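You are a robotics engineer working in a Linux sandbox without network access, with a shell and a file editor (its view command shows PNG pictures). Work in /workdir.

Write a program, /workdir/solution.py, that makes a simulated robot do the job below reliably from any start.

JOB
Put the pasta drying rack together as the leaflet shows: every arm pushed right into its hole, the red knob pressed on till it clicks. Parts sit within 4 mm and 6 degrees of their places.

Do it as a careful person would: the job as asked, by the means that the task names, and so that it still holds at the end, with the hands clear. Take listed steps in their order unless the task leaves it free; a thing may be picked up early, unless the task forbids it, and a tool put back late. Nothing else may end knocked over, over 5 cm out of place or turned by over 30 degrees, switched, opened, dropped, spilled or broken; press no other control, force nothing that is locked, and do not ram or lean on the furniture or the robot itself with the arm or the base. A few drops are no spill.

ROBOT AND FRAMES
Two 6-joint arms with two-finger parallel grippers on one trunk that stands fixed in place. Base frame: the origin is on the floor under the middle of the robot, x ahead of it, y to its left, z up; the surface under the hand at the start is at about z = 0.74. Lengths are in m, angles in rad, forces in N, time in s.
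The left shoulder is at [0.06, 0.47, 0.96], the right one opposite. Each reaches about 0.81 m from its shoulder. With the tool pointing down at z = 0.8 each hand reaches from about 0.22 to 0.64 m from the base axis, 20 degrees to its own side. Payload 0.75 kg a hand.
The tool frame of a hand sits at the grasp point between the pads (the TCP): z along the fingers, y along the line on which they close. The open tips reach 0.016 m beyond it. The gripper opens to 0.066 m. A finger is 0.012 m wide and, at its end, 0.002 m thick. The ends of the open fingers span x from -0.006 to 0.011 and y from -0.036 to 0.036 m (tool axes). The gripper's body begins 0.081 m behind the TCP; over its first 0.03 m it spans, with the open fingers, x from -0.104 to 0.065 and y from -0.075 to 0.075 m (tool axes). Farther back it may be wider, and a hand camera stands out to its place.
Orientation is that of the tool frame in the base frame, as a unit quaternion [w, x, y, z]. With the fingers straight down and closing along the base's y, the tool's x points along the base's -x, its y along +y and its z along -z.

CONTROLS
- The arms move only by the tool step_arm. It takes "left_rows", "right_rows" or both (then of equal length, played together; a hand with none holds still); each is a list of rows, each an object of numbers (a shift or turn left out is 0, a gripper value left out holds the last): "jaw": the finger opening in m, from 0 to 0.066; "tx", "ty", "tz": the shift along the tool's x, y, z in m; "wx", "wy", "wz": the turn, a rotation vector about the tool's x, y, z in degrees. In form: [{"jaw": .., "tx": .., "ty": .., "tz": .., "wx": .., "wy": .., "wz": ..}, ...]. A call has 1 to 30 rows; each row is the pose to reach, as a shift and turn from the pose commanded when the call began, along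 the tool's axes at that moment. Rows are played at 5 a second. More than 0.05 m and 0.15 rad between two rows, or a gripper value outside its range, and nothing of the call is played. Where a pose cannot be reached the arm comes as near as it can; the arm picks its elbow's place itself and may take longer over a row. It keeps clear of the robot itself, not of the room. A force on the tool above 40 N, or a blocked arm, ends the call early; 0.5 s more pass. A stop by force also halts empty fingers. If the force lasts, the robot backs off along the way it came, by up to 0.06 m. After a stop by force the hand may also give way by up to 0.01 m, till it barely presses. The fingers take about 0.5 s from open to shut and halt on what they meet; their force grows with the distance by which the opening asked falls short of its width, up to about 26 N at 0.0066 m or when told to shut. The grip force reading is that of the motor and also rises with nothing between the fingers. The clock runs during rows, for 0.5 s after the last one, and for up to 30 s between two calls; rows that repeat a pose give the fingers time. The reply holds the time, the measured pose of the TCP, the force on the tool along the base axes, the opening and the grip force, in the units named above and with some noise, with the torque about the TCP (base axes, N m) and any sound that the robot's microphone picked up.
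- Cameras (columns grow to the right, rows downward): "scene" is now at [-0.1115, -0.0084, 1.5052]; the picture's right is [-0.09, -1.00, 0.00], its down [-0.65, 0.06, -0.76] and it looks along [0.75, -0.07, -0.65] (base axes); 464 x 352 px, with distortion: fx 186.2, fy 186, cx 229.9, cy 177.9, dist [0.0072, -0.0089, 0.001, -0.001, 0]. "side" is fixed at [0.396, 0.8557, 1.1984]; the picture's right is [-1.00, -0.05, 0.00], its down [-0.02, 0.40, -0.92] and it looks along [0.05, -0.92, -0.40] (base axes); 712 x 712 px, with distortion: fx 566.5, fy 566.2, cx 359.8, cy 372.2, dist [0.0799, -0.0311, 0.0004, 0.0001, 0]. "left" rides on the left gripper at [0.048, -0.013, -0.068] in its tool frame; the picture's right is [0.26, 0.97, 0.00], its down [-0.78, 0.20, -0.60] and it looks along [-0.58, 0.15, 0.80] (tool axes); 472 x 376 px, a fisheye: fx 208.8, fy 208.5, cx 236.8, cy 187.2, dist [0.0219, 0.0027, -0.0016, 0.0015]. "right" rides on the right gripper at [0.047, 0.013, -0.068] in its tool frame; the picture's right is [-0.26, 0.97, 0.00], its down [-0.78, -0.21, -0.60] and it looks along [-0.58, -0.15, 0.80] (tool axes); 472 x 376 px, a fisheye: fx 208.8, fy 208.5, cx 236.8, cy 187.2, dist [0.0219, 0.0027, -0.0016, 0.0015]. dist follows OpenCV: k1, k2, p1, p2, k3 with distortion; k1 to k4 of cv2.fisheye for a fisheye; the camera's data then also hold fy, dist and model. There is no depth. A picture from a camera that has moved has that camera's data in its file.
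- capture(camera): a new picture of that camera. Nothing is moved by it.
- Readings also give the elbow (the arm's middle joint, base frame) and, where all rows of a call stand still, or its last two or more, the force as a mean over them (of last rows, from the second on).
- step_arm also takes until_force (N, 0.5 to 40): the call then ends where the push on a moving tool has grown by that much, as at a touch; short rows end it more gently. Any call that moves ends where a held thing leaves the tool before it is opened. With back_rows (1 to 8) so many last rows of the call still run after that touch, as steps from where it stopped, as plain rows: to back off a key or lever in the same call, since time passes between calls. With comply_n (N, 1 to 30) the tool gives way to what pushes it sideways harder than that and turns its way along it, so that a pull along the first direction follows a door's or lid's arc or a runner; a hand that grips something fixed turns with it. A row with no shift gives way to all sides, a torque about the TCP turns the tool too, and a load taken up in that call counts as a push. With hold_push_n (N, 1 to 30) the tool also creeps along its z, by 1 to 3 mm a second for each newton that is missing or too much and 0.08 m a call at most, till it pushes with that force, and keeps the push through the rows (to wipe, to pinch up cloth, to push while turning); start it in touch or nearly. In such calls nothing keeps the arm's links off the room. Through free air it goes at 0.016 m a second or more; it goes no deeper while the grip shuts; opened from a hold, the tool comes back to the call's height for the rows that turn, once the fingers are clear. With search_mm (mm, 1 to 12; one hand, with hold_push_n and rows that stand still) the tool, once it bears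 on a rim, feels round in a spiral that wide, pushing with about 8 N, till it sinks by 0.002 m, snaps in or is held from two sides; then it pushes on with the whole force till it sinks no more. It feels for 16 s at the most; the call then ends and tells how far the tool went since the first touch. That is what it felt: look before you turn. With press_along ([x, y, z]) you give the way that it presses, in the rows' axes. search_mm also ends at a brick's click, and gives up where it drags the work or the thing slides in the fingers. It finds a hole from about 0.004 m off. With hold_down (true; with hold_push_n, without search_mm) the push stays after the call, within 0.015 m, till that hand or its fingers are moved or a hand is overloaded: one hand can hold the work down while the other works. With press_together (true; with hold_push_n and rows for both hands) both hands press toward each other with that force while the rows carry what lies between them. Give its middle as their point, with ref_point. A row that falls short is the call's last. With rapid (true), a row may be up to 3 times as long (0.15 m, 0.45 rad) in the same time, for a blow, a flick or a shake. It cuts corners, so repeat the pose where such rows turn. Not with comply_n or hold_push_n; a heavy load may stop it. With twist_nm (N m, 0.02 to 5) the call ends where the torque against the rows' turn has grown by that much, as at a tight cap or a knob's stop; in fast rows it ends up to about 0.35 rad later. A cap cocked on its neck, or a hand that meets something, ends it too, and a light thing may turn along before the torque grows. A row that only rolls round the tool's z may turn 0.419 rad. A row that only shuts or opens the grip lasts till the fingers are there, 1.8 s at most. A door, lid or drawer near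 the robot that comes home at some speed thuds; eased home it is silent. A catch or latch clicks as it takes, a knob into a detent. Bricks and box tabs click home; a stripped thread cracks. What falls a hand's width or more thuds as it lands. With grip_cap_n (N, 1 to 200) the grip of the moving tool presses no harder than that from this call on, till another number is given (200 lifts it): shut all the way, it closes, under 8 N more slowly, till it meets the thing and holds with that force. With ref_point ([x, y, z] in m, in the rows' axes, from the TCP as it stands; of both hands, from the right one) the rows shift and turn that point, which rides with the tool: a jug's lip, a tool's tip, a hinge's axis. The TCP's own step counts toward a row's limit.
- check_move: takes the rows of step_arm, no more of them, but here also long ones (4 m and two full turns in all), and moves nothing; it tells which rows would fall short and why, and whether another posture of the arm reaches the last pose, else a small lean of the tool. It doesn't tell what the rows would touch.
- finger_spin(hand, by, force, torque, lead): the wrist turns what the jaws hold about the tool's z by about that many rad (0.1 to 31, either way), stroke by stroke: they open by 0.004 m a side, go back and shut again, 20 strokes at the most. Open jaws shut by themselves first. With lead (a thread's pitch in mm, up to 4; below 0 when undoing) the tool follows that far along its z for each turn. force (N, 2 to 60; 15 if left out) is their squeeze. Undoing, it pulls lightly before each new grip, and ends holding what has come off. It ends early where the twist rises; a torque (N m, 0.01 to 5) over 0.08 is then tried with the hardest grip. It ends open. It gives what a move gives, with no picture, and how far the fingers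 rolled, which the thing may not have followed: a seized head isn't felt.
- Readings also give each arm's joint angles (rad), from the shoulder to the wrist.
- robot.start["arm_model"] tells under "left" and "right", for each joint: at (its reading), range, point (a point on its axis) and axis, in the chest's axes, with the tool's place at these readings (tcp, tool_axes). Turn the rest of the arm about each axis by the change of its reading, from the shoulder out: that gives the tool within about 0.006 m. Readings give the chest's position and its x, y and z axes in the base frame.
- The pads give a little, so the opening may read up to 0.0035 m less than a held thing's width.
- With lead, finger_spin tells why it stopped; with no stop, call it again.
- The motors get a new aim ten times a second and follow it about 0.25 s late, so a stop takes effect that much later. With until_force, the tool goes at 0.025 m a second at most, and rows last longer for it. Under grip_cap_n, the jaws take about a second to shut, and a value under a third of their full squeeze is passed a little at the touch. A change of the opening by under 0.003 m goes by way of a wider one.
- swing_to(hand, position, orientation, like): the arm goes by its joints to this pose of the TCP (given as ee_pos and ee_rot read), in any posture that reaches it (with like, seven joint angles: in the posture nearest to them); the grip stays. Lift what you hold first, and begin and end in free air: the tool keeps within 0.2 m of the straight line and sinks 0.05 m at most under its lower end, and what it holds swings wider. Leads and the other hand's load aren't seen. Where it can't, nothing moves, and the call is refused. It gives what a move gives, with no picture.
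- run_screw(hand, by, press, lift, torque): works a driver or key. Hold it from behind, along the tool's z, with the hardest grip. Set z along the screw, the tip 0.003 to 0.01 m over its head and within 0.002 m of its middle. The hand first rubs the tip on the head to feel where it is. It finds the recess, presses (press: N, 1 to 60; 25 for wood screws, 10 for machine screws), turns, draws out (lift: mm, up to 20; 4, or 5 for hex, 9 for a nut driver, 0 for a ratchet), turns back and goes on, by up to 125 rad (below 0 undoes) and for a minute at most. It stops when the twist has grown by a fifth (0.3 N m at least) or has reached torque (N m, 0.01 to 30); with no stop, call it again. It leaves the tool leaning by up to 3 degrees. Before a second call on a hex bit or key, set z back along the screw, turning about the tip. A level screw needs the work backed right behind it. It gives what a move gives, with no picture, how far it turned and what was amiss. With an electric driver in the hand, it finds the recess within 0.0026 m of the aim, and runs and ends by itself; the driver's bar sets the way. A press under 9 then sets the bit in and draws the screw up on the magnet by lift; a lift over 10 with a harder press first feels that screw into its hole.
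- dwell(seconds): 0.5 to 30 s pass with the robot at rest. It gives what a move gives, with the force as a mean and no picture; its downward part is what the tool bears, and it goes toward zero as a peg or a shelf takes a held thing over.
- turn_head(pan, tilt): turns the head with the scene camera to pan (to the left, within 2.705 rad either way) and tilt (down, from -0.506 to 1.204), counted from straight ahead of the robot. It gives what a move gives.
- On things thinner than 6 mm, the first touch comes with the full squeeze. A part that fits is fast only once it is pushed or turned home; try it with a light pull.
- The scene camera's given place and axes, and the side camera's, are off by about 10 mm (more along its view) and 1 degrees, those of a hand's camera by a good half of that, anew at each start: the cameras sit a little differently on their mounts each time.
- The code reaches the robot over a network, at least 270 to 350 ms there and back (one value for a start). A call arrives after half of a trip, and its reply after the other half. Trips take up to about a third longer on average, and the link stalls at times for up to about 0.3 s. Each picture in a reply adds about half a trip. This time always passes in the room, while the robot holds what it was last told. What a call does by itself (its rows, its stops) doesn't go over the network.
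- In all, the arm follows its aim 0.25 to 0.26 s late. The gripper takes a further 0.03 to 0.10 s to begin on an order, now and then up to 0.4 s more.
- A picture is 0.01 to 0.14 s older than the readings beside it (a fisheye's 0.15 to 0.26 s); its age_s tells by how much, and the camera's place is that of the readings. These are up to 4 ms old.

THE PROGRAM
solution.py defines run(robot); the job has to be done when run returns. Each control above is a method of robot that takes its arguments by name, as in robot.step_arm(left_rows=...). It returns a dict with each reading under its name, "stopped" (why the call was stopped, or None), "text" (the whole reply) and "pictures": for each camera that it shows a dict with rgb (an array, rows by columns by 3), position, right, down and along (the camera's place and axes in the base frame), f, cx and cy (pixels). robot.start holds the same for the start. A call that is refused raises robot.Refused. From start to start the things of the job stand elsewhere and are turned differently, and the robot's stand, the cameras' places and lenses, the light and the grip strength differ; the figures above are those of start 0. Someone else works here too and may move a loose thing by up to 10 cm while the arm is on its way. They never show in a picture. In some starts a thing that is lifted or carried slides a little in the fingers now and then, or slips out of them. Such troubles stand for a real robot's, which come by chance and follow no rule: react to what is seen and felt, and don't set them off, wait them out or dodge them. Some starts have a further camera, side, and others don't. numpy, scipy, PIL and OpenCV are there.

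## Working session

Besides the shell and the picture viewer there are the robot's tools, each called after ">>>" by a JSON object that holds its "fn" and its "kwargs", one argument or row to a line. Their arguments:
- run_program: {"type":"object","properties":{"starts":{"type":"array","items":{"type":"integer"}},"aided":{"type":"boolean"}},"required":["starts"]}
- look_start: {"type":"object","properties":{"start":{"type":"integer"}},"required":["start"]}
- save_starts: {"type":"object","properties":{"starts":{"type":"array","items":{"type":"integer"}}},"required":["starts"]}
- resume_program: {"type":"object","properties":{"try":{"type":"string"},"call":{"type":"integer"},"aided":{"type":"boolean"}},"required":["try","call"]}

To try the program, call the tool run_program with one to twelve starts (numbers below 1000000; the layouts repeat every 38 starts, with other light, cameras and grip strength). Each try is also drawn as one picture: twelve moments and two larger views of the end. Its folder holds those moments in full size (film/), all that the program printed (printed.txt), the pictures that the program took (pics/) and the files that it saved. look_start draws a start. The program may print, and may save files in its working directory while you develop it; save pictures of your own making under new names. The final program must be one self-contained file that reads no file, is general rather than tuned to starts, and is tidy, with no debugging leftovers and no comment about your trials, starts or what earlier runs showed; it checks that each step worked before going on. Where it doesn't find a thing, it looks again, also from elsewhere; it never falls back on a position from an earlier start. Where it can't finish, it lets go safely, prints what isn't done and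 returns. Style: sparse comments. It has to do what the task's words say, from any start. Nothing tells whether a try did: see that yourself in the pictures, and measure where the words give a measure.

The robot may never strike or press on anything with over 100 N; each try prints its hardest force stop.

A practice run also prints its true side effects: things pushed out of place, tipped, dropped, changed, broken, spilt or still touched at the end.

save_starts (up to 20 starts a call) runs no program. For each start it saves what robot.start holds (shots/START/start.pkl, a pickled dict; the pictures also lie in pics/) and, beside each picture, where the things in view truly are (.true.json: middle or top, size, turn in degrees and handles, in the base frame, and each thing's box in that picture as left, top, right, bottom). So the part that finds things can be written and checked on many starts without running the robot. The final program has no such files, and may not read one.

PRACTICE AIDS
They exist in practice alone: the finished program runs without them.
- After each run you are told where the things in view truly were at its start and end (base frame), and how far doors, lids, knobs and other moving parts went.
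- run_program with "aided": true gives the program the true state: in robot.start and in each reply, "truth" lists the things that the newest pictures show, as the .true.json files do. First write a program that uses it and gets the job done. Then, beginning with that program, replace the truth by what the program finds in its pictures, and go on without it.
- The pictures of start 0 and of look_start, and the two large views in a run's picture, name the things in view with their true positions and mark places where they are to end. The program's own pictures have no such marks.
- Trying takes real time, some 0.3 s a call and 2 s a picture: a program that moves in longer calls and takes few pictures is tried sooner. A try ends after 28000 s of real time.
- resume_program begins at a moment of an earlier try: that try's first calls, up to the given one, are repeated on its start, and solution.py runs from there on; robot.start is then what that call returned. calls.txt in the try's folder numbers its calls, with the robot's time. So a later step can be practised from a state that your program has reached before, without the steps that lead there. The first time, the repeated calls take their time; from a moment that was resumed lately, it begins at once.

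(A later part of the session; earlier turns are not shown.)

```bash
cd /workdir && cat src/e_rig.py src/f_joint.py
```

```text
# ---------------------------------------------------------------- driving the robot

OPEN = 0.066


class Trouble(Exception):
    """A step didn't work."""


class Unseen(Trouble):
    """A thing wasn't where it was looked for."""


class Stuck(Trouble):
    """The held part has to be put down and taken anew."""


def friction_band(chain, q):
    """How far each joint rests from its command after a move up, and after a move down."""
    elbow, wrist, T = chain.links(q)
    way = unit(wrist - chain.shoulder - np.outer(wrist[:, 2] - chain.shoulder[2], Z))
    e, w, t = (((p - chain.shoulder) * way).sum(1) for p in (elbow, wrist, T[:, :3, 3]))
    a, b = (e + w + t)[:, None] / 3, ((w + t) / 2 - e)[:, None]
    up = np.array([-2.9, -0.4, -4, -2.6, -3, -2.3]) + a * [0, 14, 0, 0, 0, 0] + b * [0, 0, 19, 0, 0, 0]
    down = np.array([2.7, 0.5, 3.3, 0.7, 4, 1]) + a * [0, 85, 0, 0, 0, 0] + b * [0, 0, 39, 0, 0, 0]
    return up / 1000, down / 1000


def straight(A, B, step=0.01):
    x = gap(A, B)
    n = int(max(norm(x[:3]) / step, norm(x[3:]) / (5 * step))) + 1
    return [A @ twist(x * (k + 1) / n) for k in range(n)]


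class Arm(Chain):
    """Poses and postures are true ones, the readings' error taken out; only command and orders are in the robot's terms."""

    def __init__(self, rig, side):
        super().__init__(side)
        self.rig, self.side = rig, side
        self.error, self.bias = np.zeros(6), np.zeros(6)
        self.command = self.pose
        self.mount = self.camera_fix = None
        self.part = self.held = self.origin = None

    def reading(self, name):
        return self.rig.state[f"{self.side}_{name}"]

    @property
    def q(self):
        return np.delete(self.reading("joint angles"), 2) + self.error

    @property
    def correction(self):
        return self.forward(self.q) @ inv(self.forward(self.q - self.error))

    @property
    def pose(self):
        R = Rotation.from_quat(np.roll(self.reading("ee_rot"), -1)).as_matrix()
        return self.correction @ frame(self.reading("ee_pos"), R)

    @property
    def width(self):
        return self.reading("width")

    @property
    def load(self):
        return placed(self.held, self.part.balls) if self.part else NOTHING

    def balls(self):
        return self.body(self.q, self.width, self.load)[0]

    def play(self, poses, jaw=None, **options):
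        rows = []
        for T in poses:
            rows += straight(rows[-1] if rows else self.command, T, 0.028)
        for k in range(0, len(rows), 30):
            shifts = [gap(self.command, T) * np.repeat([1, 1 / DEG], 3) for T in rows[k:k + 30]]
            shifts = [dict(zip(("tx", "ty", "tz", "wx", "wy", "wz"), x.tolist())) for x in shifts]
            shifts = shifts if jaw is None else [dict(x, jaw=jaw) for x in shifts]
            reply = self.rig.call("step_arm", **{self.side + "_rows": shifts}, **options)
            self.command = rows[k:k + 30][-1]
            if reply["stopped"]:
                self.resync()
                raise Trouble(f"the {self.side} arm was stopped: {reply['stopped']}")

    def lead(self, path, before):
        """The commands that bring the joints to the postures of path in spite of friction and sag."""
        way = np.clip(np.diff(path, axis=0, prepend=before[None]) / 0.001, -1, 1)
        up, down = friction_band(self, path)
        return path - (up + down) / 2 - way * (up - down) / 2 - self.bias - self.error

    def exact_q(self):
        path = self.trace([self.pose], self.q)
        return self.q if path is None else path[0]

    def learn(self, q):
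        miss = self.exact_q() - q
        if np.abs(miss).max() < 0.1:
            self.bias = np.clip(self.bias + 0.6 * np.clip(miss, -0.02, 0.02), -0.04, 0.04)

    def swing(self, q):
        order = self.lead(q[None], self.q)[0]
        T = self.forward(order)
        reply = self.rig.call("swing_to", hand=self.side, position=T[:3, 3].tolist(), like=np.insert(order, 2, 0).tolist(),
                              orientation=np.roll(Rotation.from_matrix(T[:3, :3]).as_quat(), 1).tolist())
        self.command = T
        return reply

    def resync(self):
        try:
            self.swing(self.q)
        except Trouble:
            self.command = inv(self.correction) @ self.pose

    def slide(self, *poses, step=0.01, free=True, **options):
        """Straight from where the hand is through the poses; free: nothing is touched at the end."""
        line_up = [self.pose]
        for T in poses:
            line_up += straight(line_up[-1], T, step)
        path = self.trace(line_up[1:], self.q)
        if path is None:
            raise Trouble(f"the {self.side} arm can't reach")
        self.play(self.forward(self.lead(path, self.exact_q())), **options)
        if free:
            self.learn(path[-1])

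    def settle(self, T, tolerance=0.001, tries=4):
        for _ in range(tries):
            x = gap(self.pose, T)
            if norm(x[:3]) < tolerance and norm(x[3:]) < 15 * tolerance:
                break
            self.slide(T)

    def glide(self, q, **options):
        self.play(self.forward(self.lead(steps(self.q, q), self.q)), **options)

    def rise(self, height=1.1):
        """Lifts the hand by the shoulder, which takes it straight up at first."""
        path = self.q - np.outer(np.arange(0, 1, 0.02), np.eye(6)[1])
        self.glide(path[np.argmax(self.forward(path)[:, 2, 3] > height)])

    def nudge(self, *shifts, **options):
        """Small moves on from the present command, with the slack of joints that turn back taken up first."""
        q = self.exact_q()
        path, order = self.trace([frame(shift) @ self.pose for shift in shifts], q), self.trace([self.command], q)
        if path is None or order is None:
            raise Trouble(f"the {self.side} arm can't reach")
        orders, order = [], order[0]
        for before, goal in zip([q, *path], path):
            way = np.sign(goal - before) * (np.abs(goal - before) > 0.0015)
            order = order + goal - before
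            order = order + way * (way * (self.lead(goal[None], before)[0] - order) - 0.004).clip(0)
            orders.append(order)
        self.play(self.forward(np.array(orders)), **options)

    def stages(self, a, b):
        """Splits a joint move so that the tool runs nearly straight in each part."""
        tips = self.forward(np.linspace(a, b, 9))[:, :3, 3]
        if norm(tips - np.linspace(tips[0], tips[-1], 9), axis=1).max() < 0.035 and np.abs(b - a).max() < 2:
            return [b]
        return self.stages(a, (a + b) / 2) + self.stages((a + b) / 2, b)

    def elbow_room(self, q, width=OPEN):
        return spacing(self.body(q, width, self.load), self.rig.other(self).balls()).min()

    def sweep(self, q):
        """One joint move. With the post on an outstretched arm it goes slowly, or its inertia would read as a blow."""
        reply = None
        if self.part is not POST or min(self.q[2], q[2]) > 1.25:
            with suppress(Trouble):
                reply = self.swing(q)
        if reply is None:
            self.glide(q)
        if reply and reply["stopped"] or np.abs(self.q - q).max() > 0.25:
            self.resync()
            raise Trouble(f"the {self.side} arm was stopped on its way")

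    def travel(self, goal, jaw=None):
        width = max(self.width, jaw or 0)
        route = find_path(self, self.q, goal, lambda q: self.rig.room(self, q, width, self.load))
        if route is None or self.elbow_room(goal, width) < -0.003:
            raise Trouble(f"no clear way for the {self.side} arm")
        for a, b in zip(route, route[1:]):
            for q in self.stages(a, b):
                self.sweep(q)
        self.learn(goal)
        if jaw is not None and abs(jaw - self.width) > 0.002:
            self.grip(jaw)

    def grip(self, jaw, force=200):
        self.play([self.command] * 2, min(jaw, OPEN), grip_cap_n=force)

    def clasp(self, width, gently):
        """Shuts with full force; gently at first, where a jolt could topple something."""
        self.grip(width + 0.007)
        if gently:
            self.grip(0, 4)
        before = self.reading("grasp_force")
        self.grip(0)
        if gently and self.reading("grasp_force") < before + 3:
            self.grip(width + 0.004)
            self.grip(0)

    def look(self):
        view = View(self.rig.picture(self.side))
        view.pose = self.correction @ view.pose @ self.camera_fix
        view.tool = view.pose @ inv(self.mount)
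        return view.without(finger_hulls(view.tool, self.part.width if self.part else self.width))

    def calibrate(self):
        """Finds how the camera truly sits on the hand from the outline of the open fingers."""
        view = View(self.rig.picture(self.side))
        fit = view.search(fingers_shape(self.width), self.pose, spread(0.006, 0.008, view.eye(self.pose)), 4000)
        if fit.share < 0.65:
            return False
        self.mount = inv(fit.pose) @ view.pose
        self.camera_fix = inv(view.pose) @ self.pose @ self.mount
        return True


class Rig:
    def __init__(self, robot):
        self.robot, self.state = robot, robot.start
        self.left, self.right = Arm(self, "left"), Arm(self, "right")
        self.arms = self.left, self.right
        self.bodies, self.slabs, self.snaps = {}, [], 0

    def call(self, name, **arguments):
        try:
            reply = getattr(self.robot, name)(**arguments)
        except self.robot.Refused as refusal:
            raise Trouble(f"{name} was refused: {refusal}")
        self.snaps += any(word in str(reply.get("heard")) for word in ("snap", "click"))
        if "left_ee_pos" in reply:
            self.state = reply
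        return reply

    def picture(self, camera):
        return self.call("capture", camera=camera)["pictures"][camera]

    def other(self, arm):
        return self.left if arm is self.right else self.right

    def room(self, arm, q, width, load=NOTHING, ignore=()):
        """How clear the arm is of the table, the things and the other arm in each posture."""
        bodies = arm.body(q, width, load)
        things = [balls for name, balls in self.bodies.items() if name not in ignore]
        things += [] if "other arm" in ignore else [self.other(arm).balls()]
        x, z, r = bodies[..., 0], bodies[..., 2], bodies[..., 3]
        room = np.minimum(spacing(bodies, np.vstack(things + [NOTHING])), z - r - TABLE)
        for T, half in self.slabs:
            P = apply(inv(T), bodies[..., :3])
            outside = np.dstack([np.abs(P[..., :2]) - half, P[..., 2]])
            room = np.minimum(room, norm(outside.clip(0), axis=2) - r)
        trunk = np.maximum(x - 0.17, z - 0.92) - r
        return np.minimum(room, trunk).min(1)


# ---------------------------------------------------------------- fitting one part into another

@dataclass(eq=False)
class Part:
    name: str
    shape: object
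    loose_shape: object  # where it lies ready
    lead_shape: object  # what shows of it from the side while it is held
    sunk_shape: object  # and once it is in its hole
    balls: np.ndarray
    width: float
    jaw: float
    tip: np.ndarray  # the end that goes in first, with z pointing the way in
    depth: float
    slant: float  # how far askew it may enter
    slip: tuple  # how far it may shift and turn in the fingers, its axis being z and the jaws' line y


DOWN = turn(X * np.pi)
POST = Part("post", post_shape, post_shape, post_shape, partial(post_shape, tenon=False), rod(Z * 0.02, Z * 0.228, 0.021),
            2 * POST_R, OPEN, DOWN, TENON_LENGTH, 1.8 * DEG, ([0.008, 0.001, 0.016], [0.02, 0.12, 0.04]))
DOWEL = Part("arm", dowel_shape, partial(dowel_shape, bright=-1), held_dowel_shape, partial(dowel_shape, span=(-DOWEL_HALF, 0.043)),
             rod(-Z * 0.069, Z * 0.069, 0.0065), 2 * DOWEL_R, 0.042, frame(Z * DOWEL_HALF), HOLE_DEPTH, 1.4 * DEG,
             ([0.002, 0.001, 0.01], [0.02, 0.05, 0.01]))
KNOB = Part("knob", knob_shape, knob_shape, knob_shape, partial(knob_shape, peg=False), np.array([[0, 0, 0, 0.0185], [0, 0, -0.022, 0.007]]),
            0.035, OPEN, frame(Z * PEG_END) @ DOWN, PEG_LENGTH, 2.5 * DEG, ([0.005, 0.001, 0.005], [0.15, 0.15, 0.01]))
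DITHER = np.array([[0, 0], [0, 0], [1, 0], [-1, 0], [0, 1], [0, -1]]) * 0.0015


def locate(view, shape, T, cov, what, wide=False, wider=None):
    """Fits the shape within cov of T; where that leaves doubt, also within wider."""
    fit = view.search(shape, T, cov) if wide else view.follow(shape, T, cov)
    if wider is not None and fit.share < 0.72:
        other = view.search(shape, T, wider)
        fit = other if other.score > fit.score + 3 else fit
    if fit.share < 0.45 + 0.015 * fit.surprise:
        raise Unseen(f"the {what} wasn't seen where it should be")
    return fit


def in_fingers(T, shift, angle):
    """Covariance of the pose T in the hand, in its own axes, for a part that shifts and turns between the pads."""
    A = adjoint(inv(T) @ frame(PAD, between(Z, T[:3, 2])))
    return A @ spread(shift, angle) @ A.T


def felt(arm, wide=True):
    """Looks how the held part sits in the fingers, where it may have slid or swung."""
    view = arm.look()
    guess, cov = view.tool @ arm.held, in_fingers(arm.held, *arm.part.slip)
    wider = cov + in_fingers(arm.held, 0, Y * 0.25)
    fit = locate(view, arm.part.shape, guess, cov if wide else cov / 3, "held " + arm.part.name, wide, wider)
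    arm.held = inv(view.tool) @ (fit.pose if arm.part is POST else respun(fit.pose, guess))
    return view, fit


class Joint:
    """A held part on its way into a hole of the site, with the other hand looking on from the side."""

    def __init__(self, arm, watcher, shape, site, seen, hole):
        self.arm, self.watcher, self.part = arm, watcher, arm.part
        self.shape, self.seen, self.last, self.hole = shape, seen, seen, hole
        self.target, self.tip, self.snaps = site @ hole, arm.held @ arm.part.tip, arm.rig.snaps

    def offset(self):
        """The tip's pose in the hole's frame, by the arm's readings."""
        return inv(self.target) @ self.arm.pose @ self.tip

    def compare(self, view, site, part):
        """The tip's pose in the hole's frame as one picture shows it, and its covariance."""
        tip = part.pose @ self.part.tip
        offset = inv(site.pose @ self.hole) @ tip
        A, B, ray = adjoint(inv(tip) @ site.pose), adjoint(inv(self.part.tip)), np.r_[view.eye(tip), 0, 0, 0]
        cov = A @ inv(site.info) @ A.T + B @ inv(part.info) @ B.T + np.outer(ray, ray) * (0.003 * norm(ray) / self.part.width) ** 2
        return offset if self.part is POST else respun(offset, np.eye(4)), cov + spread(0.0003, 0.004)

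    def covering(self, T):
        return [shell(placed(T, self.part.balls))] + list(finger_hulls(T @ inv(self.arm.held), self.arm.width))

    def side_view(self):
        """The watcher's picture, the site in it, and where the readings put the part."""
        view = self.watcher.look()
        guess = self.seen @ self.hole @ self.offset() @ inv(self.part.tip)
        bare = view.without(self.covering(guess))
        site = locate(bare, self.shape, self.last, spread(0.003, 0.025), "hole", wider=spread(0.012, 0.05))
        self.last = site.pose
        return view, site, guess

    def own_view(self, view, part, offset, cov):
        guess, A = part.pose @ self.part.tip @ inv(offset) @ inv(self.hole), adjoint(self.hole)
        view, swing = view.without(self.covering(part.pose)[:1]), in_fingers(self.arm.held @ self.part.tip, 0, Y * 0.05)
        try:
            site = locate(view, self.shape, guess, A @ (cov + swing + spread(0.002, 0.02)) @ A.T, "hole")
        except Unseen:
            return []
        offset, cov = self.compare(view, site, part)
        return [(offset, cov + swing)]

    def check_spiral(self, view, T):
        """The holes repeat along their spiral; only the tenon tells whether the post's fit is on the right turn of it."""
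        scores = {i: view.refine(post_shape, T @ SPIRAL[i], spread(0.002, 0.02)).score + 3 * (i == 0) for i in range(-3, 4)}
        best = max(scores, key=scores.get)
        if best:
            self.arm.held, self.arm.origin = self.arm.held @ SPIRAL[best], self.arm.origin @ SPIRAL[best]
            raise Trouble("the post faces another way than it seemed to")

    def measure(self, wide=False):
        """Corrects the tip's place from both hands' pictures; tells whether all that should show it did."""
        arm, before = self.arm, self.arm.held
        own = felt(arm, wide) if wide or self.part is not POST else None
        if wide or self.part is KNOB:
            self.tip = arm.held @ inv(before) @ self.tip
        view, site, guess = self.side_view()
        cov = spread(*((0.008, 0.04) if wide else (0.003, 0.025)), self.part.tip[:3, 3])
        cov += in_fingers(arm.held, 0, Y * (0.1 if wide else 0.02))
        view = view if wide else view.without(self.covering(guess)[1:])
        part = locate(view, self.part.lead_shape, guess, cov, self.part.name, wide)
        if wide and self.part is POST:
            self.check_spiral(view, part.pose)
        estimates = [self.compare(view, site, part)]
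        if self.part is not POST:
            estimates += self.own_view(*own, *estimates[0])
        self.seen, self.tip = site.pose, inv(arm.pose) @ self.target @ fuse(estimates)
        if self.part is DOWEL:
            # The hand's own camera can't tell how a dowel has swung between the pads.
            swing = rotvec(between(arm.held[:3, 2], arm.pose[:3, :3].T @ part.pose[:3, 2]))[1]
            arm.held = frame(PAD) @ turn(Y * swing) @ frame(-PAD) @ arm.held
        return len(estimates) > 1 or self.part is POST

    def progress(self):
        """Where the tip is in the hole's frame, and how far the hole has given way."""
        view, site, T = self.side_view()
        if self.part is not DOWEL:
            cov = spread(0.003, 0.025, self.part.tip[:3, 3])
            T = locate(view.without(self.covering(T)[1:]), self.part.sunk_shape, T, cov, self.part.name).pose
        hole = site.pose @ self.hole
        return (inv(hole) @ T @ self.part.tip)[:3, 3], (inv(self.seen @ self.hole) @ hole)[2, 3]

    def stand_off(self, distance):
        """Brings the tip before the hole, coming from behind so that no joint has slack on the way in."""
        self.arm.slide(*[self.target @ frame(-Z * d) @ inv(self.tip) for d in (distance + 0.007, distance)])

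    def creep(self, aside, advance):
        x = self.offset()[:3, 3]
        self.arm.nudge(self.target[:3, :3] @ np.r_[0.8 * (aside - x[:2]) * (x[2] < -0.001), advance])

    def push(self, distance):
        n = int(abs(distance) / 0.004) + 1
        self.arm.nudge(*np.outer(np.arange(1, n + 1) / n, self.target[:3, 2] * distance))

    def back_off(self, distance):
        if self.offset()[2, 3] > -distance:
            self.push(-distance - self.offset()[2, 3])

    def align(self):
        for k in range(6):
            self.stand_off(0.013)
            sure = self.measure()
            x = gap(frame(-Z * 0.013), self.offset())
            if norm(x[:3]) < 0.005 and norm(x[3:]) < self.part.slant * (1 + k / 4) and (sure or k > 2):
                return
        raise Trouble(f"the {self.part.name} wouldn't line up")

    def try_hole(self, aside):
        self.align()
        for _ in range(7):
            x = self.offset()[:3, 3]
            if x[2] > -0.005 and norm(x[:2] - aside) < 0.0007:
                break
            self.creep(aside, np.clip(0.6 * (-0.003 - x[2]), -0.003, 0.004))
        for _ in range(3):
            self.creep(aside, min(0.004, self.part.depth - 0.003 - self.offset()[2, 3]))
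        tip = self.progress()[0]
        if 0.0025 < tip[2] <= 0.006:
            self.push(0.005)
            tip = self.progress()[0]
        return tip[2] if norm(tip[:2]) < 0.007 else 0

    def enter(self):
        """Gets the tip a little way into the hole, and tells how far."""
        try:
            self.measure(wide=True)
            for aside in DITHER:
                depth = self.try_hole(aside)
                if depth > 0.006:
                    return depth
                self.back_off(0.008)
            raise Trouble(f"the {self.part.name} wouldn't go in")
        except Trouble:
            self.back_off(0.03)
            raise

    def drive(self, depth):
        """Pushes the post on until it bottoms, and tells whether it is right in."""
        with suppress(Trouble):
            self.push(TENON_LENGTH - depth + 0.002)
            for _ in range(6):
                before, depth = depth, self.progress()[0][2]
                if depth > TENON_LENGTH - 0.002 or depth < before + 0.0005:
                    break
                self.push(0.004)
        return depth > TENON_LENGTH - 0.004

    def stroke(self, depth):
        """Sends a dowel home with fingers that slide along it: held fast, it would wedge in the loose post."""
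        self.arm.grip(0, 1)
        with suppress(Trouble):
            for _ in range(4):
                self.push(max(HOLE_DEPTH + 0.005 - depth, 0.006))
                (_, _, depth), give = self.progress()
                if depth > HOLE_DEPTH + 0.005 or give > 0.012 and depth > 0.015:
                    break

    def press(self):
        """Presses the knob on. It is fast if it clicks, or else if the post comes along at a light pull."""
        arm, rig = self.arm, self.arm.rig
        for force in (4, 8, 14, 22):
            if rig.snaps == self.snaps:
                rig.call("step_arm", **{arm.side + "_rows": [{}] * 10}, hold_push_n=force, press_along=(-arm.pose[2, :3]).tolist())
        arm.resync()
        if rig.snaps > self.snaps:
            return True
        self.push(-0.011)
        (_, _, depth), give = self.progress()
        fast = depth > PEG_LENGTH - 0.004 and give < -0.003
        self.push(0.001 - give if fast else -0.02)
        return fast
```

```bash
cd /workdir && sed -n 1,330p src/g_job.py
```

```text
# ---------------------------------------------------------------- the job

TRIES = 8
HOME = np.array([0.465, 0])
SEAT, CROWN = frame(-Z * TENON_LENGTH), frame(Z * (POST_LENGTH - PEG_LENGTH - PEG_END))
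FACING = {"left": 105 * DEG, "right": -105 * DEG}
FROM_ABOVE = [aim(*angles) for angles in lattice(range(0, 360, 15), (47, 58, 72, 88), (-25, 0, 25, 155, 180, 205)) * DEG]


@dataclass
class Spot:
    """Where a part seems to be."""
    name: str
    pose: np.ndarray


def grasps(part, pose):
    """Ways to take the part, as cost, the part's pose, and the tool's pose in the part's frame."""
    standing = pose[2, 2] > 0.9
    if part is KNOB and not standing:
        for R in FROM_ABOVE:
            G, slope = frame(R=pose[:3, :3].T @ R), abs(R[2, 1])
            cost = 2 * abs(G[2, 1]) + 3 * slope + 2 * max(G[2, 2] - 0.3, 0) + 10 * (abs(G[2, 1]) > 0.55)
            yield cost, pose, G @ frame(-PAD - Z * (0.005 + 0.02 * slope))
        return
    if part is DOWEL:
        ends, height, roll, angles = (np.eye(4), DOWN), 0.015, np.pi, (45, 55, 65)
    else:
        height = 0.001 if part is KNOB else 0.2 if standing else 0.15
        ends, roll, angles = (np.eye(4),), 0, (145, 135, 125, 155, 115, 105) if standing else (125, 115, 135, 105)
    for end, (rank, angle) in itertools.product(ends, enumerate(angles)):
        T = pose @ end
        for way in np.arange(24) * 15 * DEG if standing else [heading(-T[2])]:
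            G = frame(Z * height) @ turn(Z * way) @ turn(Y * angle * DEG) @ turn(Z * roll)
            yield 0.1 * rank, T, G @ frame(-PAD - Z * (0.005 if part is KNOB else 0.003))


def awkward(part, G):
    """Whether the hand, so placed on the part, would be in the way at the hole."""
    if part is KNOB:
        return G[2, 2] > -0.47 or G[2, 0] > -0.3 or abs(G[2, 1]) > 0.22
    return part is DOWEL and G[2, 2] < 0.31


def entry(part, H, G):
    return [H @ frame(Z * d) @ inv(part.tip) @ G for d in (-0.055 if part is POST else -0.035, 0, part.depth + 0.012)]


def vantage(target, azimuth, elevation, distance):
    """The tool's pose that shows target just clear of the fingertips."""
    R = aim(azimuth, elevation + 19 * DEG)
    return frame(target - distance * aim(azimuth, elevation)[:, 2], R) @ frame([-0.048, 0, 0.068])


class Job(Rig):
    def __init__(self, robot):
        super().__init__(robot)
        self.skew, self.foot, self.rack, self.count = np.zeros(3), None, None, 0
        self.scene, self.pan, self.crowned = None, None, False
        self.spots, self.tried, self.tries = {}, [], 0

    def holder(self):
        return next((arm for arm in self.arms if arm.part), None)

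    def park(self, *arms):
        for arm in sorted(arms or self.arms, key=lambda arm: -arm.pose[2, 3]):
            T = frame(np.array([0.33, -0.44, 1.13]) * arm.flip, aim(0, 55 * DEG))
            if norm(gap(arm.pose, T)[:3]) > 0.03:
                arm.travel(arm.inverse(T)[0][0, 0])

    def prepare(self):
        for arm in self.arms:
            arm.rise()
        self.park()
        for arm in self.arms:
            arm.grip(OPEN)
            if self.tries:
                arm.slide(arm.pose @ turn(X * 0.12 * (self.tries - TRIES / 2 - 0.5)))
            if arm.mount is None and not arm.calibrate():
                raise Trouble(f"the {arm.side} camera doesn't show its fingers")

    # -------------------------------------------------------- looking

    def register(self):
        """Measures the errors of the joints' readings and of the head camera by looking at the foot from many sides."""
        self.skew, sights = np.zeros(3), []
        self.survey()
        posts = [spot.pose[1, 3] for spot in self.spots[POST][:1]]
        for arm in self.arms[::-1] if posts and posts[0] > self.foot[1, 3] else self.arms:
            for azimuth, elevation, distance in ((0, 55, 0.36), (-45, 50, 0.3), (0, 30, 0.3), (45, 45, 0.3), (20, 70, 0.28)):
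                centre = self.foot[:3, 3]
                with suppress(Trouble):
                    self.watch(arm, centre, heading(centre - arm.shoulder) + azimuth * DEG, elevation * DEG, distance)
                    sights.append((arm, arm.q, inv(arm.forward(arm.q)) @ self.see_foot(arm, True)[1]))
            self.park()
        if min(sum(sight[0] is arm for sight in sights) for arm in self.arms) < 2:
            raise Unseen("the foot wasn't seen often enough")

        def misfit(x):
            foot = frame([x[12], x[13], 0]) @ self.foot @ turn(Z * x[14])
            errors = dict(zip(self.arms, (x[:6], x[6:12])))
            gaps = [gap(foot, arm.forward(q + errors[arm]) @ T) / np.repeat([0.002, 0.012], 3) for arm, q, T in sights]
            return np.concatenate(gaps + [x[:12] / np.tile([0.03, 0.012, 0.015, 0.05, 0.035, 0.035], 2)])

        fit = least_squares(misfit, np.zeros(15), loss="soft_l1", x_scale=0.01)
        if np.abs(fit.fun).max() > 6:
            raise Trouble("the looks at the foot don't agree")
        for arm, error in zip(self.arms, (fit.x[:6], fit.x[6:12])):
            arm.error = arm.error + error
        self.skew += np.r_[fit.x[12:14], 0]

    def overview(self, pan=0):
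        if pan != self.pan:
            self.call("turn_head", pan=pan, tilt=0.85)
            self.pan = pan
        view = View(self.picture("scene"))
        view.pose = frame(self.skew) @ view.pose
        return Overview(view)

    def other_views(self):
        yield from (self.overview(pan) for pan in (0.5, -0.5))
        for arm, x in itertools.product(self.arms, (0.4, 0.65)):
            target = np.array([x, -0.2, TABLE]) * arm.flip
            with suppress(Trouble):
                self.watch(arm, target, heading(target - arm.shoulder), 60 * DEG, 0.38)
                scene = Overview(arm.look())
                self.park()
                yield scene

    def seek(self, name):
        """Places of a thing that haven't failed twice, looking from elsewhere if the head shows none."""
        for scene in itertools.chain([self.scene], self.other_views()):
            found = [T for T in scene.find(name) if self.failures(T) < 2]
            if found:
                return found
        self.tried.clear()
        raise Unseen(f"no {name} was found")

    def survey(self):
        """Finds where everything is, roughly, from the head camera."""
        self.park()
        self.scene = self.overview()
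        self.slabs = [(T, (0.155, 0.095)) for T in self.scene.boards]
        self.bodies = {}
        if self.rack is not None:
            self.note_rack(self.rack)
        for part, used in ((POST, self.rack is not None), (DOWEL, self.count == len(HOLES)), (KNOB, self.crowned)):
            held = part is not DOWEL and any(arm.part is part for arm in self.arms)
            self.note_spots(part, [] if used or held else self.scene.find(part.name))
        self.foot = self.seek("foot")[0]
        self.slabs.insert(0, (self.foot, (FOOT_HALF, FOOT_HALF)))
        if self.rack is not None and norm(self.foot[:2, 3] - self.rack[:2, 3]) > 0.02:
            self.note_rack(frame(np.r_[self.foot[:2, 3], self.rack[2, 3]], self.rack[:3, :3]))

    def note_spots(self, part, poses):
        self.spots[part] = [Spot(f"{part.name} {k}", T) for k, T in enumerate(poses)]
        wide = part.balls + [0, 0, 0, 0.008 * (part is KNOB)]
        self.bodies.update({spot.name: placed(spot.pose, wide) for spot in self.spots[part][:8 if part is DOWEL else 1]})

    def candidates(self, part):
        if all(self.failures(spot.pose) > 1 for spot in self.spots[part]):
            self.note_spots(part, self.seek(part.name))
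        return self.spots[part]

    def failures(self, T):
        return sum(norm(T[:3, 3] - p) < 0.025 for p in self.tried)

    def correct(self, shift, near, radius):
        """Moves the things round near by the error that a closer look has shown."""
        for name, balls in self.bodies.items():
            if name != "rack" and norm(balls[:, :3].mean(0) - near) < radius:
                self.bodies[name] = balls + np.r_[shift, 0]
        self.slabs = [(frame(shift * (norm(T[:3, 3] - near) < radius)) @ T, half) for T, half in self.slabs]

    def note_rack(self, T):
        self.rack = T
        arms = [placed(H, rod(Z * 0.005, -Z * 0.117, 0.007)) for H in HOLES[:self.count]]
        knob = [placed(CROWN, KNOB.balls)] * self.crowned
        self.bodies["rack"] = placed(T, np.vstack([POST.balls] + arms + knob))

    def rack_shape(self, eye):
        return rack_shape(eye, self.count)

    def see_rack(self, arm, yaw=0.06):
        view = arm.look()
        T = view.search(self.rack_shape, self.rack, view.doubt(self.rack, 0.01, yaw)).pose
        fit = locate(view, self.rack_shape, *view.whirl(self.rack_shape, T), "rack")
        self.note_rack(view.upright(fit.pose, FOOT_TOP - TENON_LENGTH))
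        return fit.pose

    def see_site(self, arm):
        seen = self.see_rack(arm)
        return self.rack, seen

    def recognise(self, view, part, T):
        if part is POST:
            T = locate(view, plain_post_shape, T, view.doubt(T, 0.02), "post", True).pose
            return locate(view, post_shape, *view.whirl(post_shape, T), "post").pose
        if part is KNOB:
            ball = view.search(knob_shape, T, view.doubt(T, 0.012, 0.05) + spread(0.003, 0)).pose
            return respun(locate(view, knob_shape, *view.tumble(knob_shape, ball), "knob").pose, T)
        return respun(locate(view, part.loose_shape, T, view.doubt(T, 0.012, 0.05), part.name, True).pose, T)

    def watch(self, arm, target, azimuth, elevation, distance, keep_off=NOTHING):
        """Takes the camera as near to the wanted view of target as it can get with room to spare."""
        tilts = [e for e in np.arange(-30, 41, 10) * DEG if e >= 0 or elevation + e > 28 * DEG]
        changes = lattice(np.arange(-60, 61, 10) * DEG, tilts, distance * np.array([0, 0.14, 0.28]))
        poses = [[vantage(target, azimuth + a, elevation + e, distance + d)] for a, e, d in changes]
        q, ease = (np.concatenate(x) for x in zip(arm.ease(poses, 0), arm.ease(poses, 1)))
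        q, cost = q[ease > 0.04, 0], (np.tile(np.abs(changes) @ [1, 1.2, 8], 2) - ease)[ease > 0.04]
        self.bodies["other hand"] = keep_off
        try:
            room = self.room(arm, q, OPEN, ignore=("other arm",)) if len(q) else np.zeros(0)
            if not (room > 0.012).any():
                raise Trouble(f"the {arm.side} hand has nowhere to look from")
            cost += 60 * (0.03 - room).clip(0) + 100 * (room <= 0.012) + 0.04 * np.abs(q - arm.q).sum(1)
        finally:
            del self.bodies["other hand"]
        if arm.elbow_room(q[cost.argmin()]) < 0.04:
            self.park(self.other(arm))
        arm.travel(q[cost.argmin()], OPEN)

    # -------------------------------------------------------- taking and leaving

    def entries(self, arm, part, G, holes):
        """For each way into a hole: its cost, and the postures along it."""
        q, ease = arm.ease([entry(part, H, G) for _, H in holes])
        return np.array([c for c, _ in holes]) - 3 * ease + 0.15 * np.abs(q[:, 1, 3]) + 100 * (ease < 0.04) + 100 * awkward(part, G), q

    def plan(self, arm, part, spot, holes):
        """The best grasp that the arm can reach and also bring to a hole: cost, part's pose, grasp, posture before it."""
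        options = list(grasps(part, spot.pose))
        q, ease = arm.ease([[T @ G @ frame(-Z * 0.04), T @ G, frame(Z * 0.05) @ T @ G] for _, T, G in options])
        best = (100, None, None, None)
        for k in np.flatnonzero(ease > 0.04):
            cost, T, G = options[k]
            # A knob that can't be taken properly is taken anyhow, to be laid down better.
            cost += min(self.entries(arm, part, G, holes)[0].min(), 5 if part is KNOB else 200) - 3 * ease[k] + 0.15 * abs(q[k, 1, 3])
            if cost < best[0]:
                room = self.room(arm, q[k], part.jaw, ignore=(spot.name, "other arm")).min()
                cost += 60 * max(0.004 - room, 0) + 100 * (room < -0.012)
                best = min(best, (cost, T, G, q[k, 0]), key=lambda option: option[0])
        return best

    def close_on(self, arm, part, shape, T, G):
        """Homes in on the part from a little way off, and grips it."""
        for back in (0.015, 0):
            view = arm.look()
            pose = locate(view, shape, T, view.doubt(T, 0.002), part.name, back > 0).pose
            T = pose if part is POST else respun(pose, T)
            arm.slide(T @ G @ frame(-Z * back))
        arm.settle(T @ G, 0.0015, 3)
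        held = inv(arm.pose) @ T
        arm.clasp(part.width, part is not POST)
        if not -0.006 < arm.width - part.width < 0.003:
            self.let_go(arm, part)
            raise Trouble(f"the fingers missed the {part.name}")
        return frame(-Y * apply(held, G[:3, 3] * Z)[1]) @ held

    def fetch(self, arm, part, spot, holes):
        self.tried.append(spot.pose[:3, 3])
        cost, T, G, q = self.plan(arm, part, spot, holes)
        above = [arm.trace([T @ G @ frame(-Z * 0.07), frame(Z * up) @ T @ G @ frame(-Z * back)], q)
                 for up, back in ((0.05, 0.1), (0.02, 0.1), (0.02, 0.07))]
        arm.travel(next((path[-1] for path in above if path is not None), q), part.jaw)
        for k in range(1 if part is DOWEL else 3):
            seen = self.recognise(arm.look(), part, T)
            if k and norm(gap(T, seen)[3:]) < 0.2:
                break
            self.correct((seen - T)[:3, 3] * [1, 1, 0], seen[:3, 3], 0.25)
            self.bodies[spot.name] = placed(seen, part.balls)
            cost, T, G, q = self.plan(arm, part, Spot(spot.name, seen), holes)
            if cost > 50:
                raise Trouble(f"the {part.name} is out of reach")
            arm.travel(q)
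        arm.held = self.close_on(arm, part, part.loose_shape, T, G)
        arm.part, arm.origin = part, arm.pose @ arm.held
        del self.bodies[spot.name]
        self.tried.pop()
        arm.slide(frame(Z * 0.05) @ arm.pose, step=0.006)
        felt(arm)

    def fetch_any(self, part, holes):
        spot = min(self.candidates(part), key=lambda spot: self.failures(spot.pose))
        cost, arm = min(((self.plan(arm, part, spot, holes)[0], arm) for arm in self.arms), key=lambda option: option[0])
        if cost > 50:
            self.tried.append(spot.pose[:3, 3])
            raise Trouble(f"the {part.name} is out of reach")
        self.fetch(arm, part, spot, holes)
        return arm

    def let_go(self, arm, part):
        arm.slide(arm.pose, free=False)
        arm.part = None
        arm.grip(part.width + 0.007)
        arm.grip(part.jaw)
        arm.slide(arm.pose @ frame(-Z * 0.05))

    def berths(self, arm):
        """Poses of the hand, with their costs, that lay its knob on the open table so that it can be taken properly."""
        reach, apart = (norm((FIELD - p)[..., :2], axis=2) for p in (arm.shoulder, self.foot[:3, 3]))
        cost = np.abs(reach - 0.44) + 6 * (0.07 - self.scene.open_table()).clip(0) + 3 * (0.24 - apart).clip(0) + 0.2 * apart
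        place = FIELD.reshape(-1, 3)[cost.argmin()] + Z * (TABLE + 0.018)
        poses = [frame(place, R) @ frame(-arm.held[:3, 3]) for R in FROM_ABOVE]
        axes = np.array([(T @ arm.held)[:3, 2] for T in poses])
        ease = arm.ease([[frame(place, aim(heading(-axis), 55 * DEG, np.pi))] for axis in axes])[1]
        return poses, 4 * np.abs(axes[:, 2] - 0.33) + 20 * (axes[:, 2] - 0.5).clip(0) - 3 * ease.clip(-0.3)

    def put_back(self, arm):
        poses, cost = self.berths(arm) if arm.part is KNOB else ([arm.origin @ inv(arm.held)], 0)
        q, ease = arm.ease([[frame(Z * up) @ T for up in (0.05, 0.002)] for T in poses])
        room = self.room(arm, q[:, 1], arm.part.jaw, ignore=("other arm",))
        k = np.argmin(cost - 2 * ease + 200 * (0.004 - room).clip(0) + 100 * (ease < 0.02))
        if ease[k] < 0:
            raise Trouble(f"the {arm.part.name} can't be put back")
        arm.travel(q[k, 0])
        arm.settle(frame(Z * 0.022) @ poses[k], 0.002)
        arm.slide(frame(Z * 0.002) @ poses[k], step=0.004, free=False)
        self.let_go(arm, arm.part)

    # -------------------------------------------------------- the steps

    def bring(self, arm, holes, see, side, elevation, distance):
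        """Sets up the other hand to watch, then carries the held part to the hole."""
        watcher, part = self.other(arm), arm.part
        seen = site = None
        for _ in range(4):
            options = holes()
            cost, q = self.entries(arm, part, inv(arm.held), options)
            k = cost.argmin()
```

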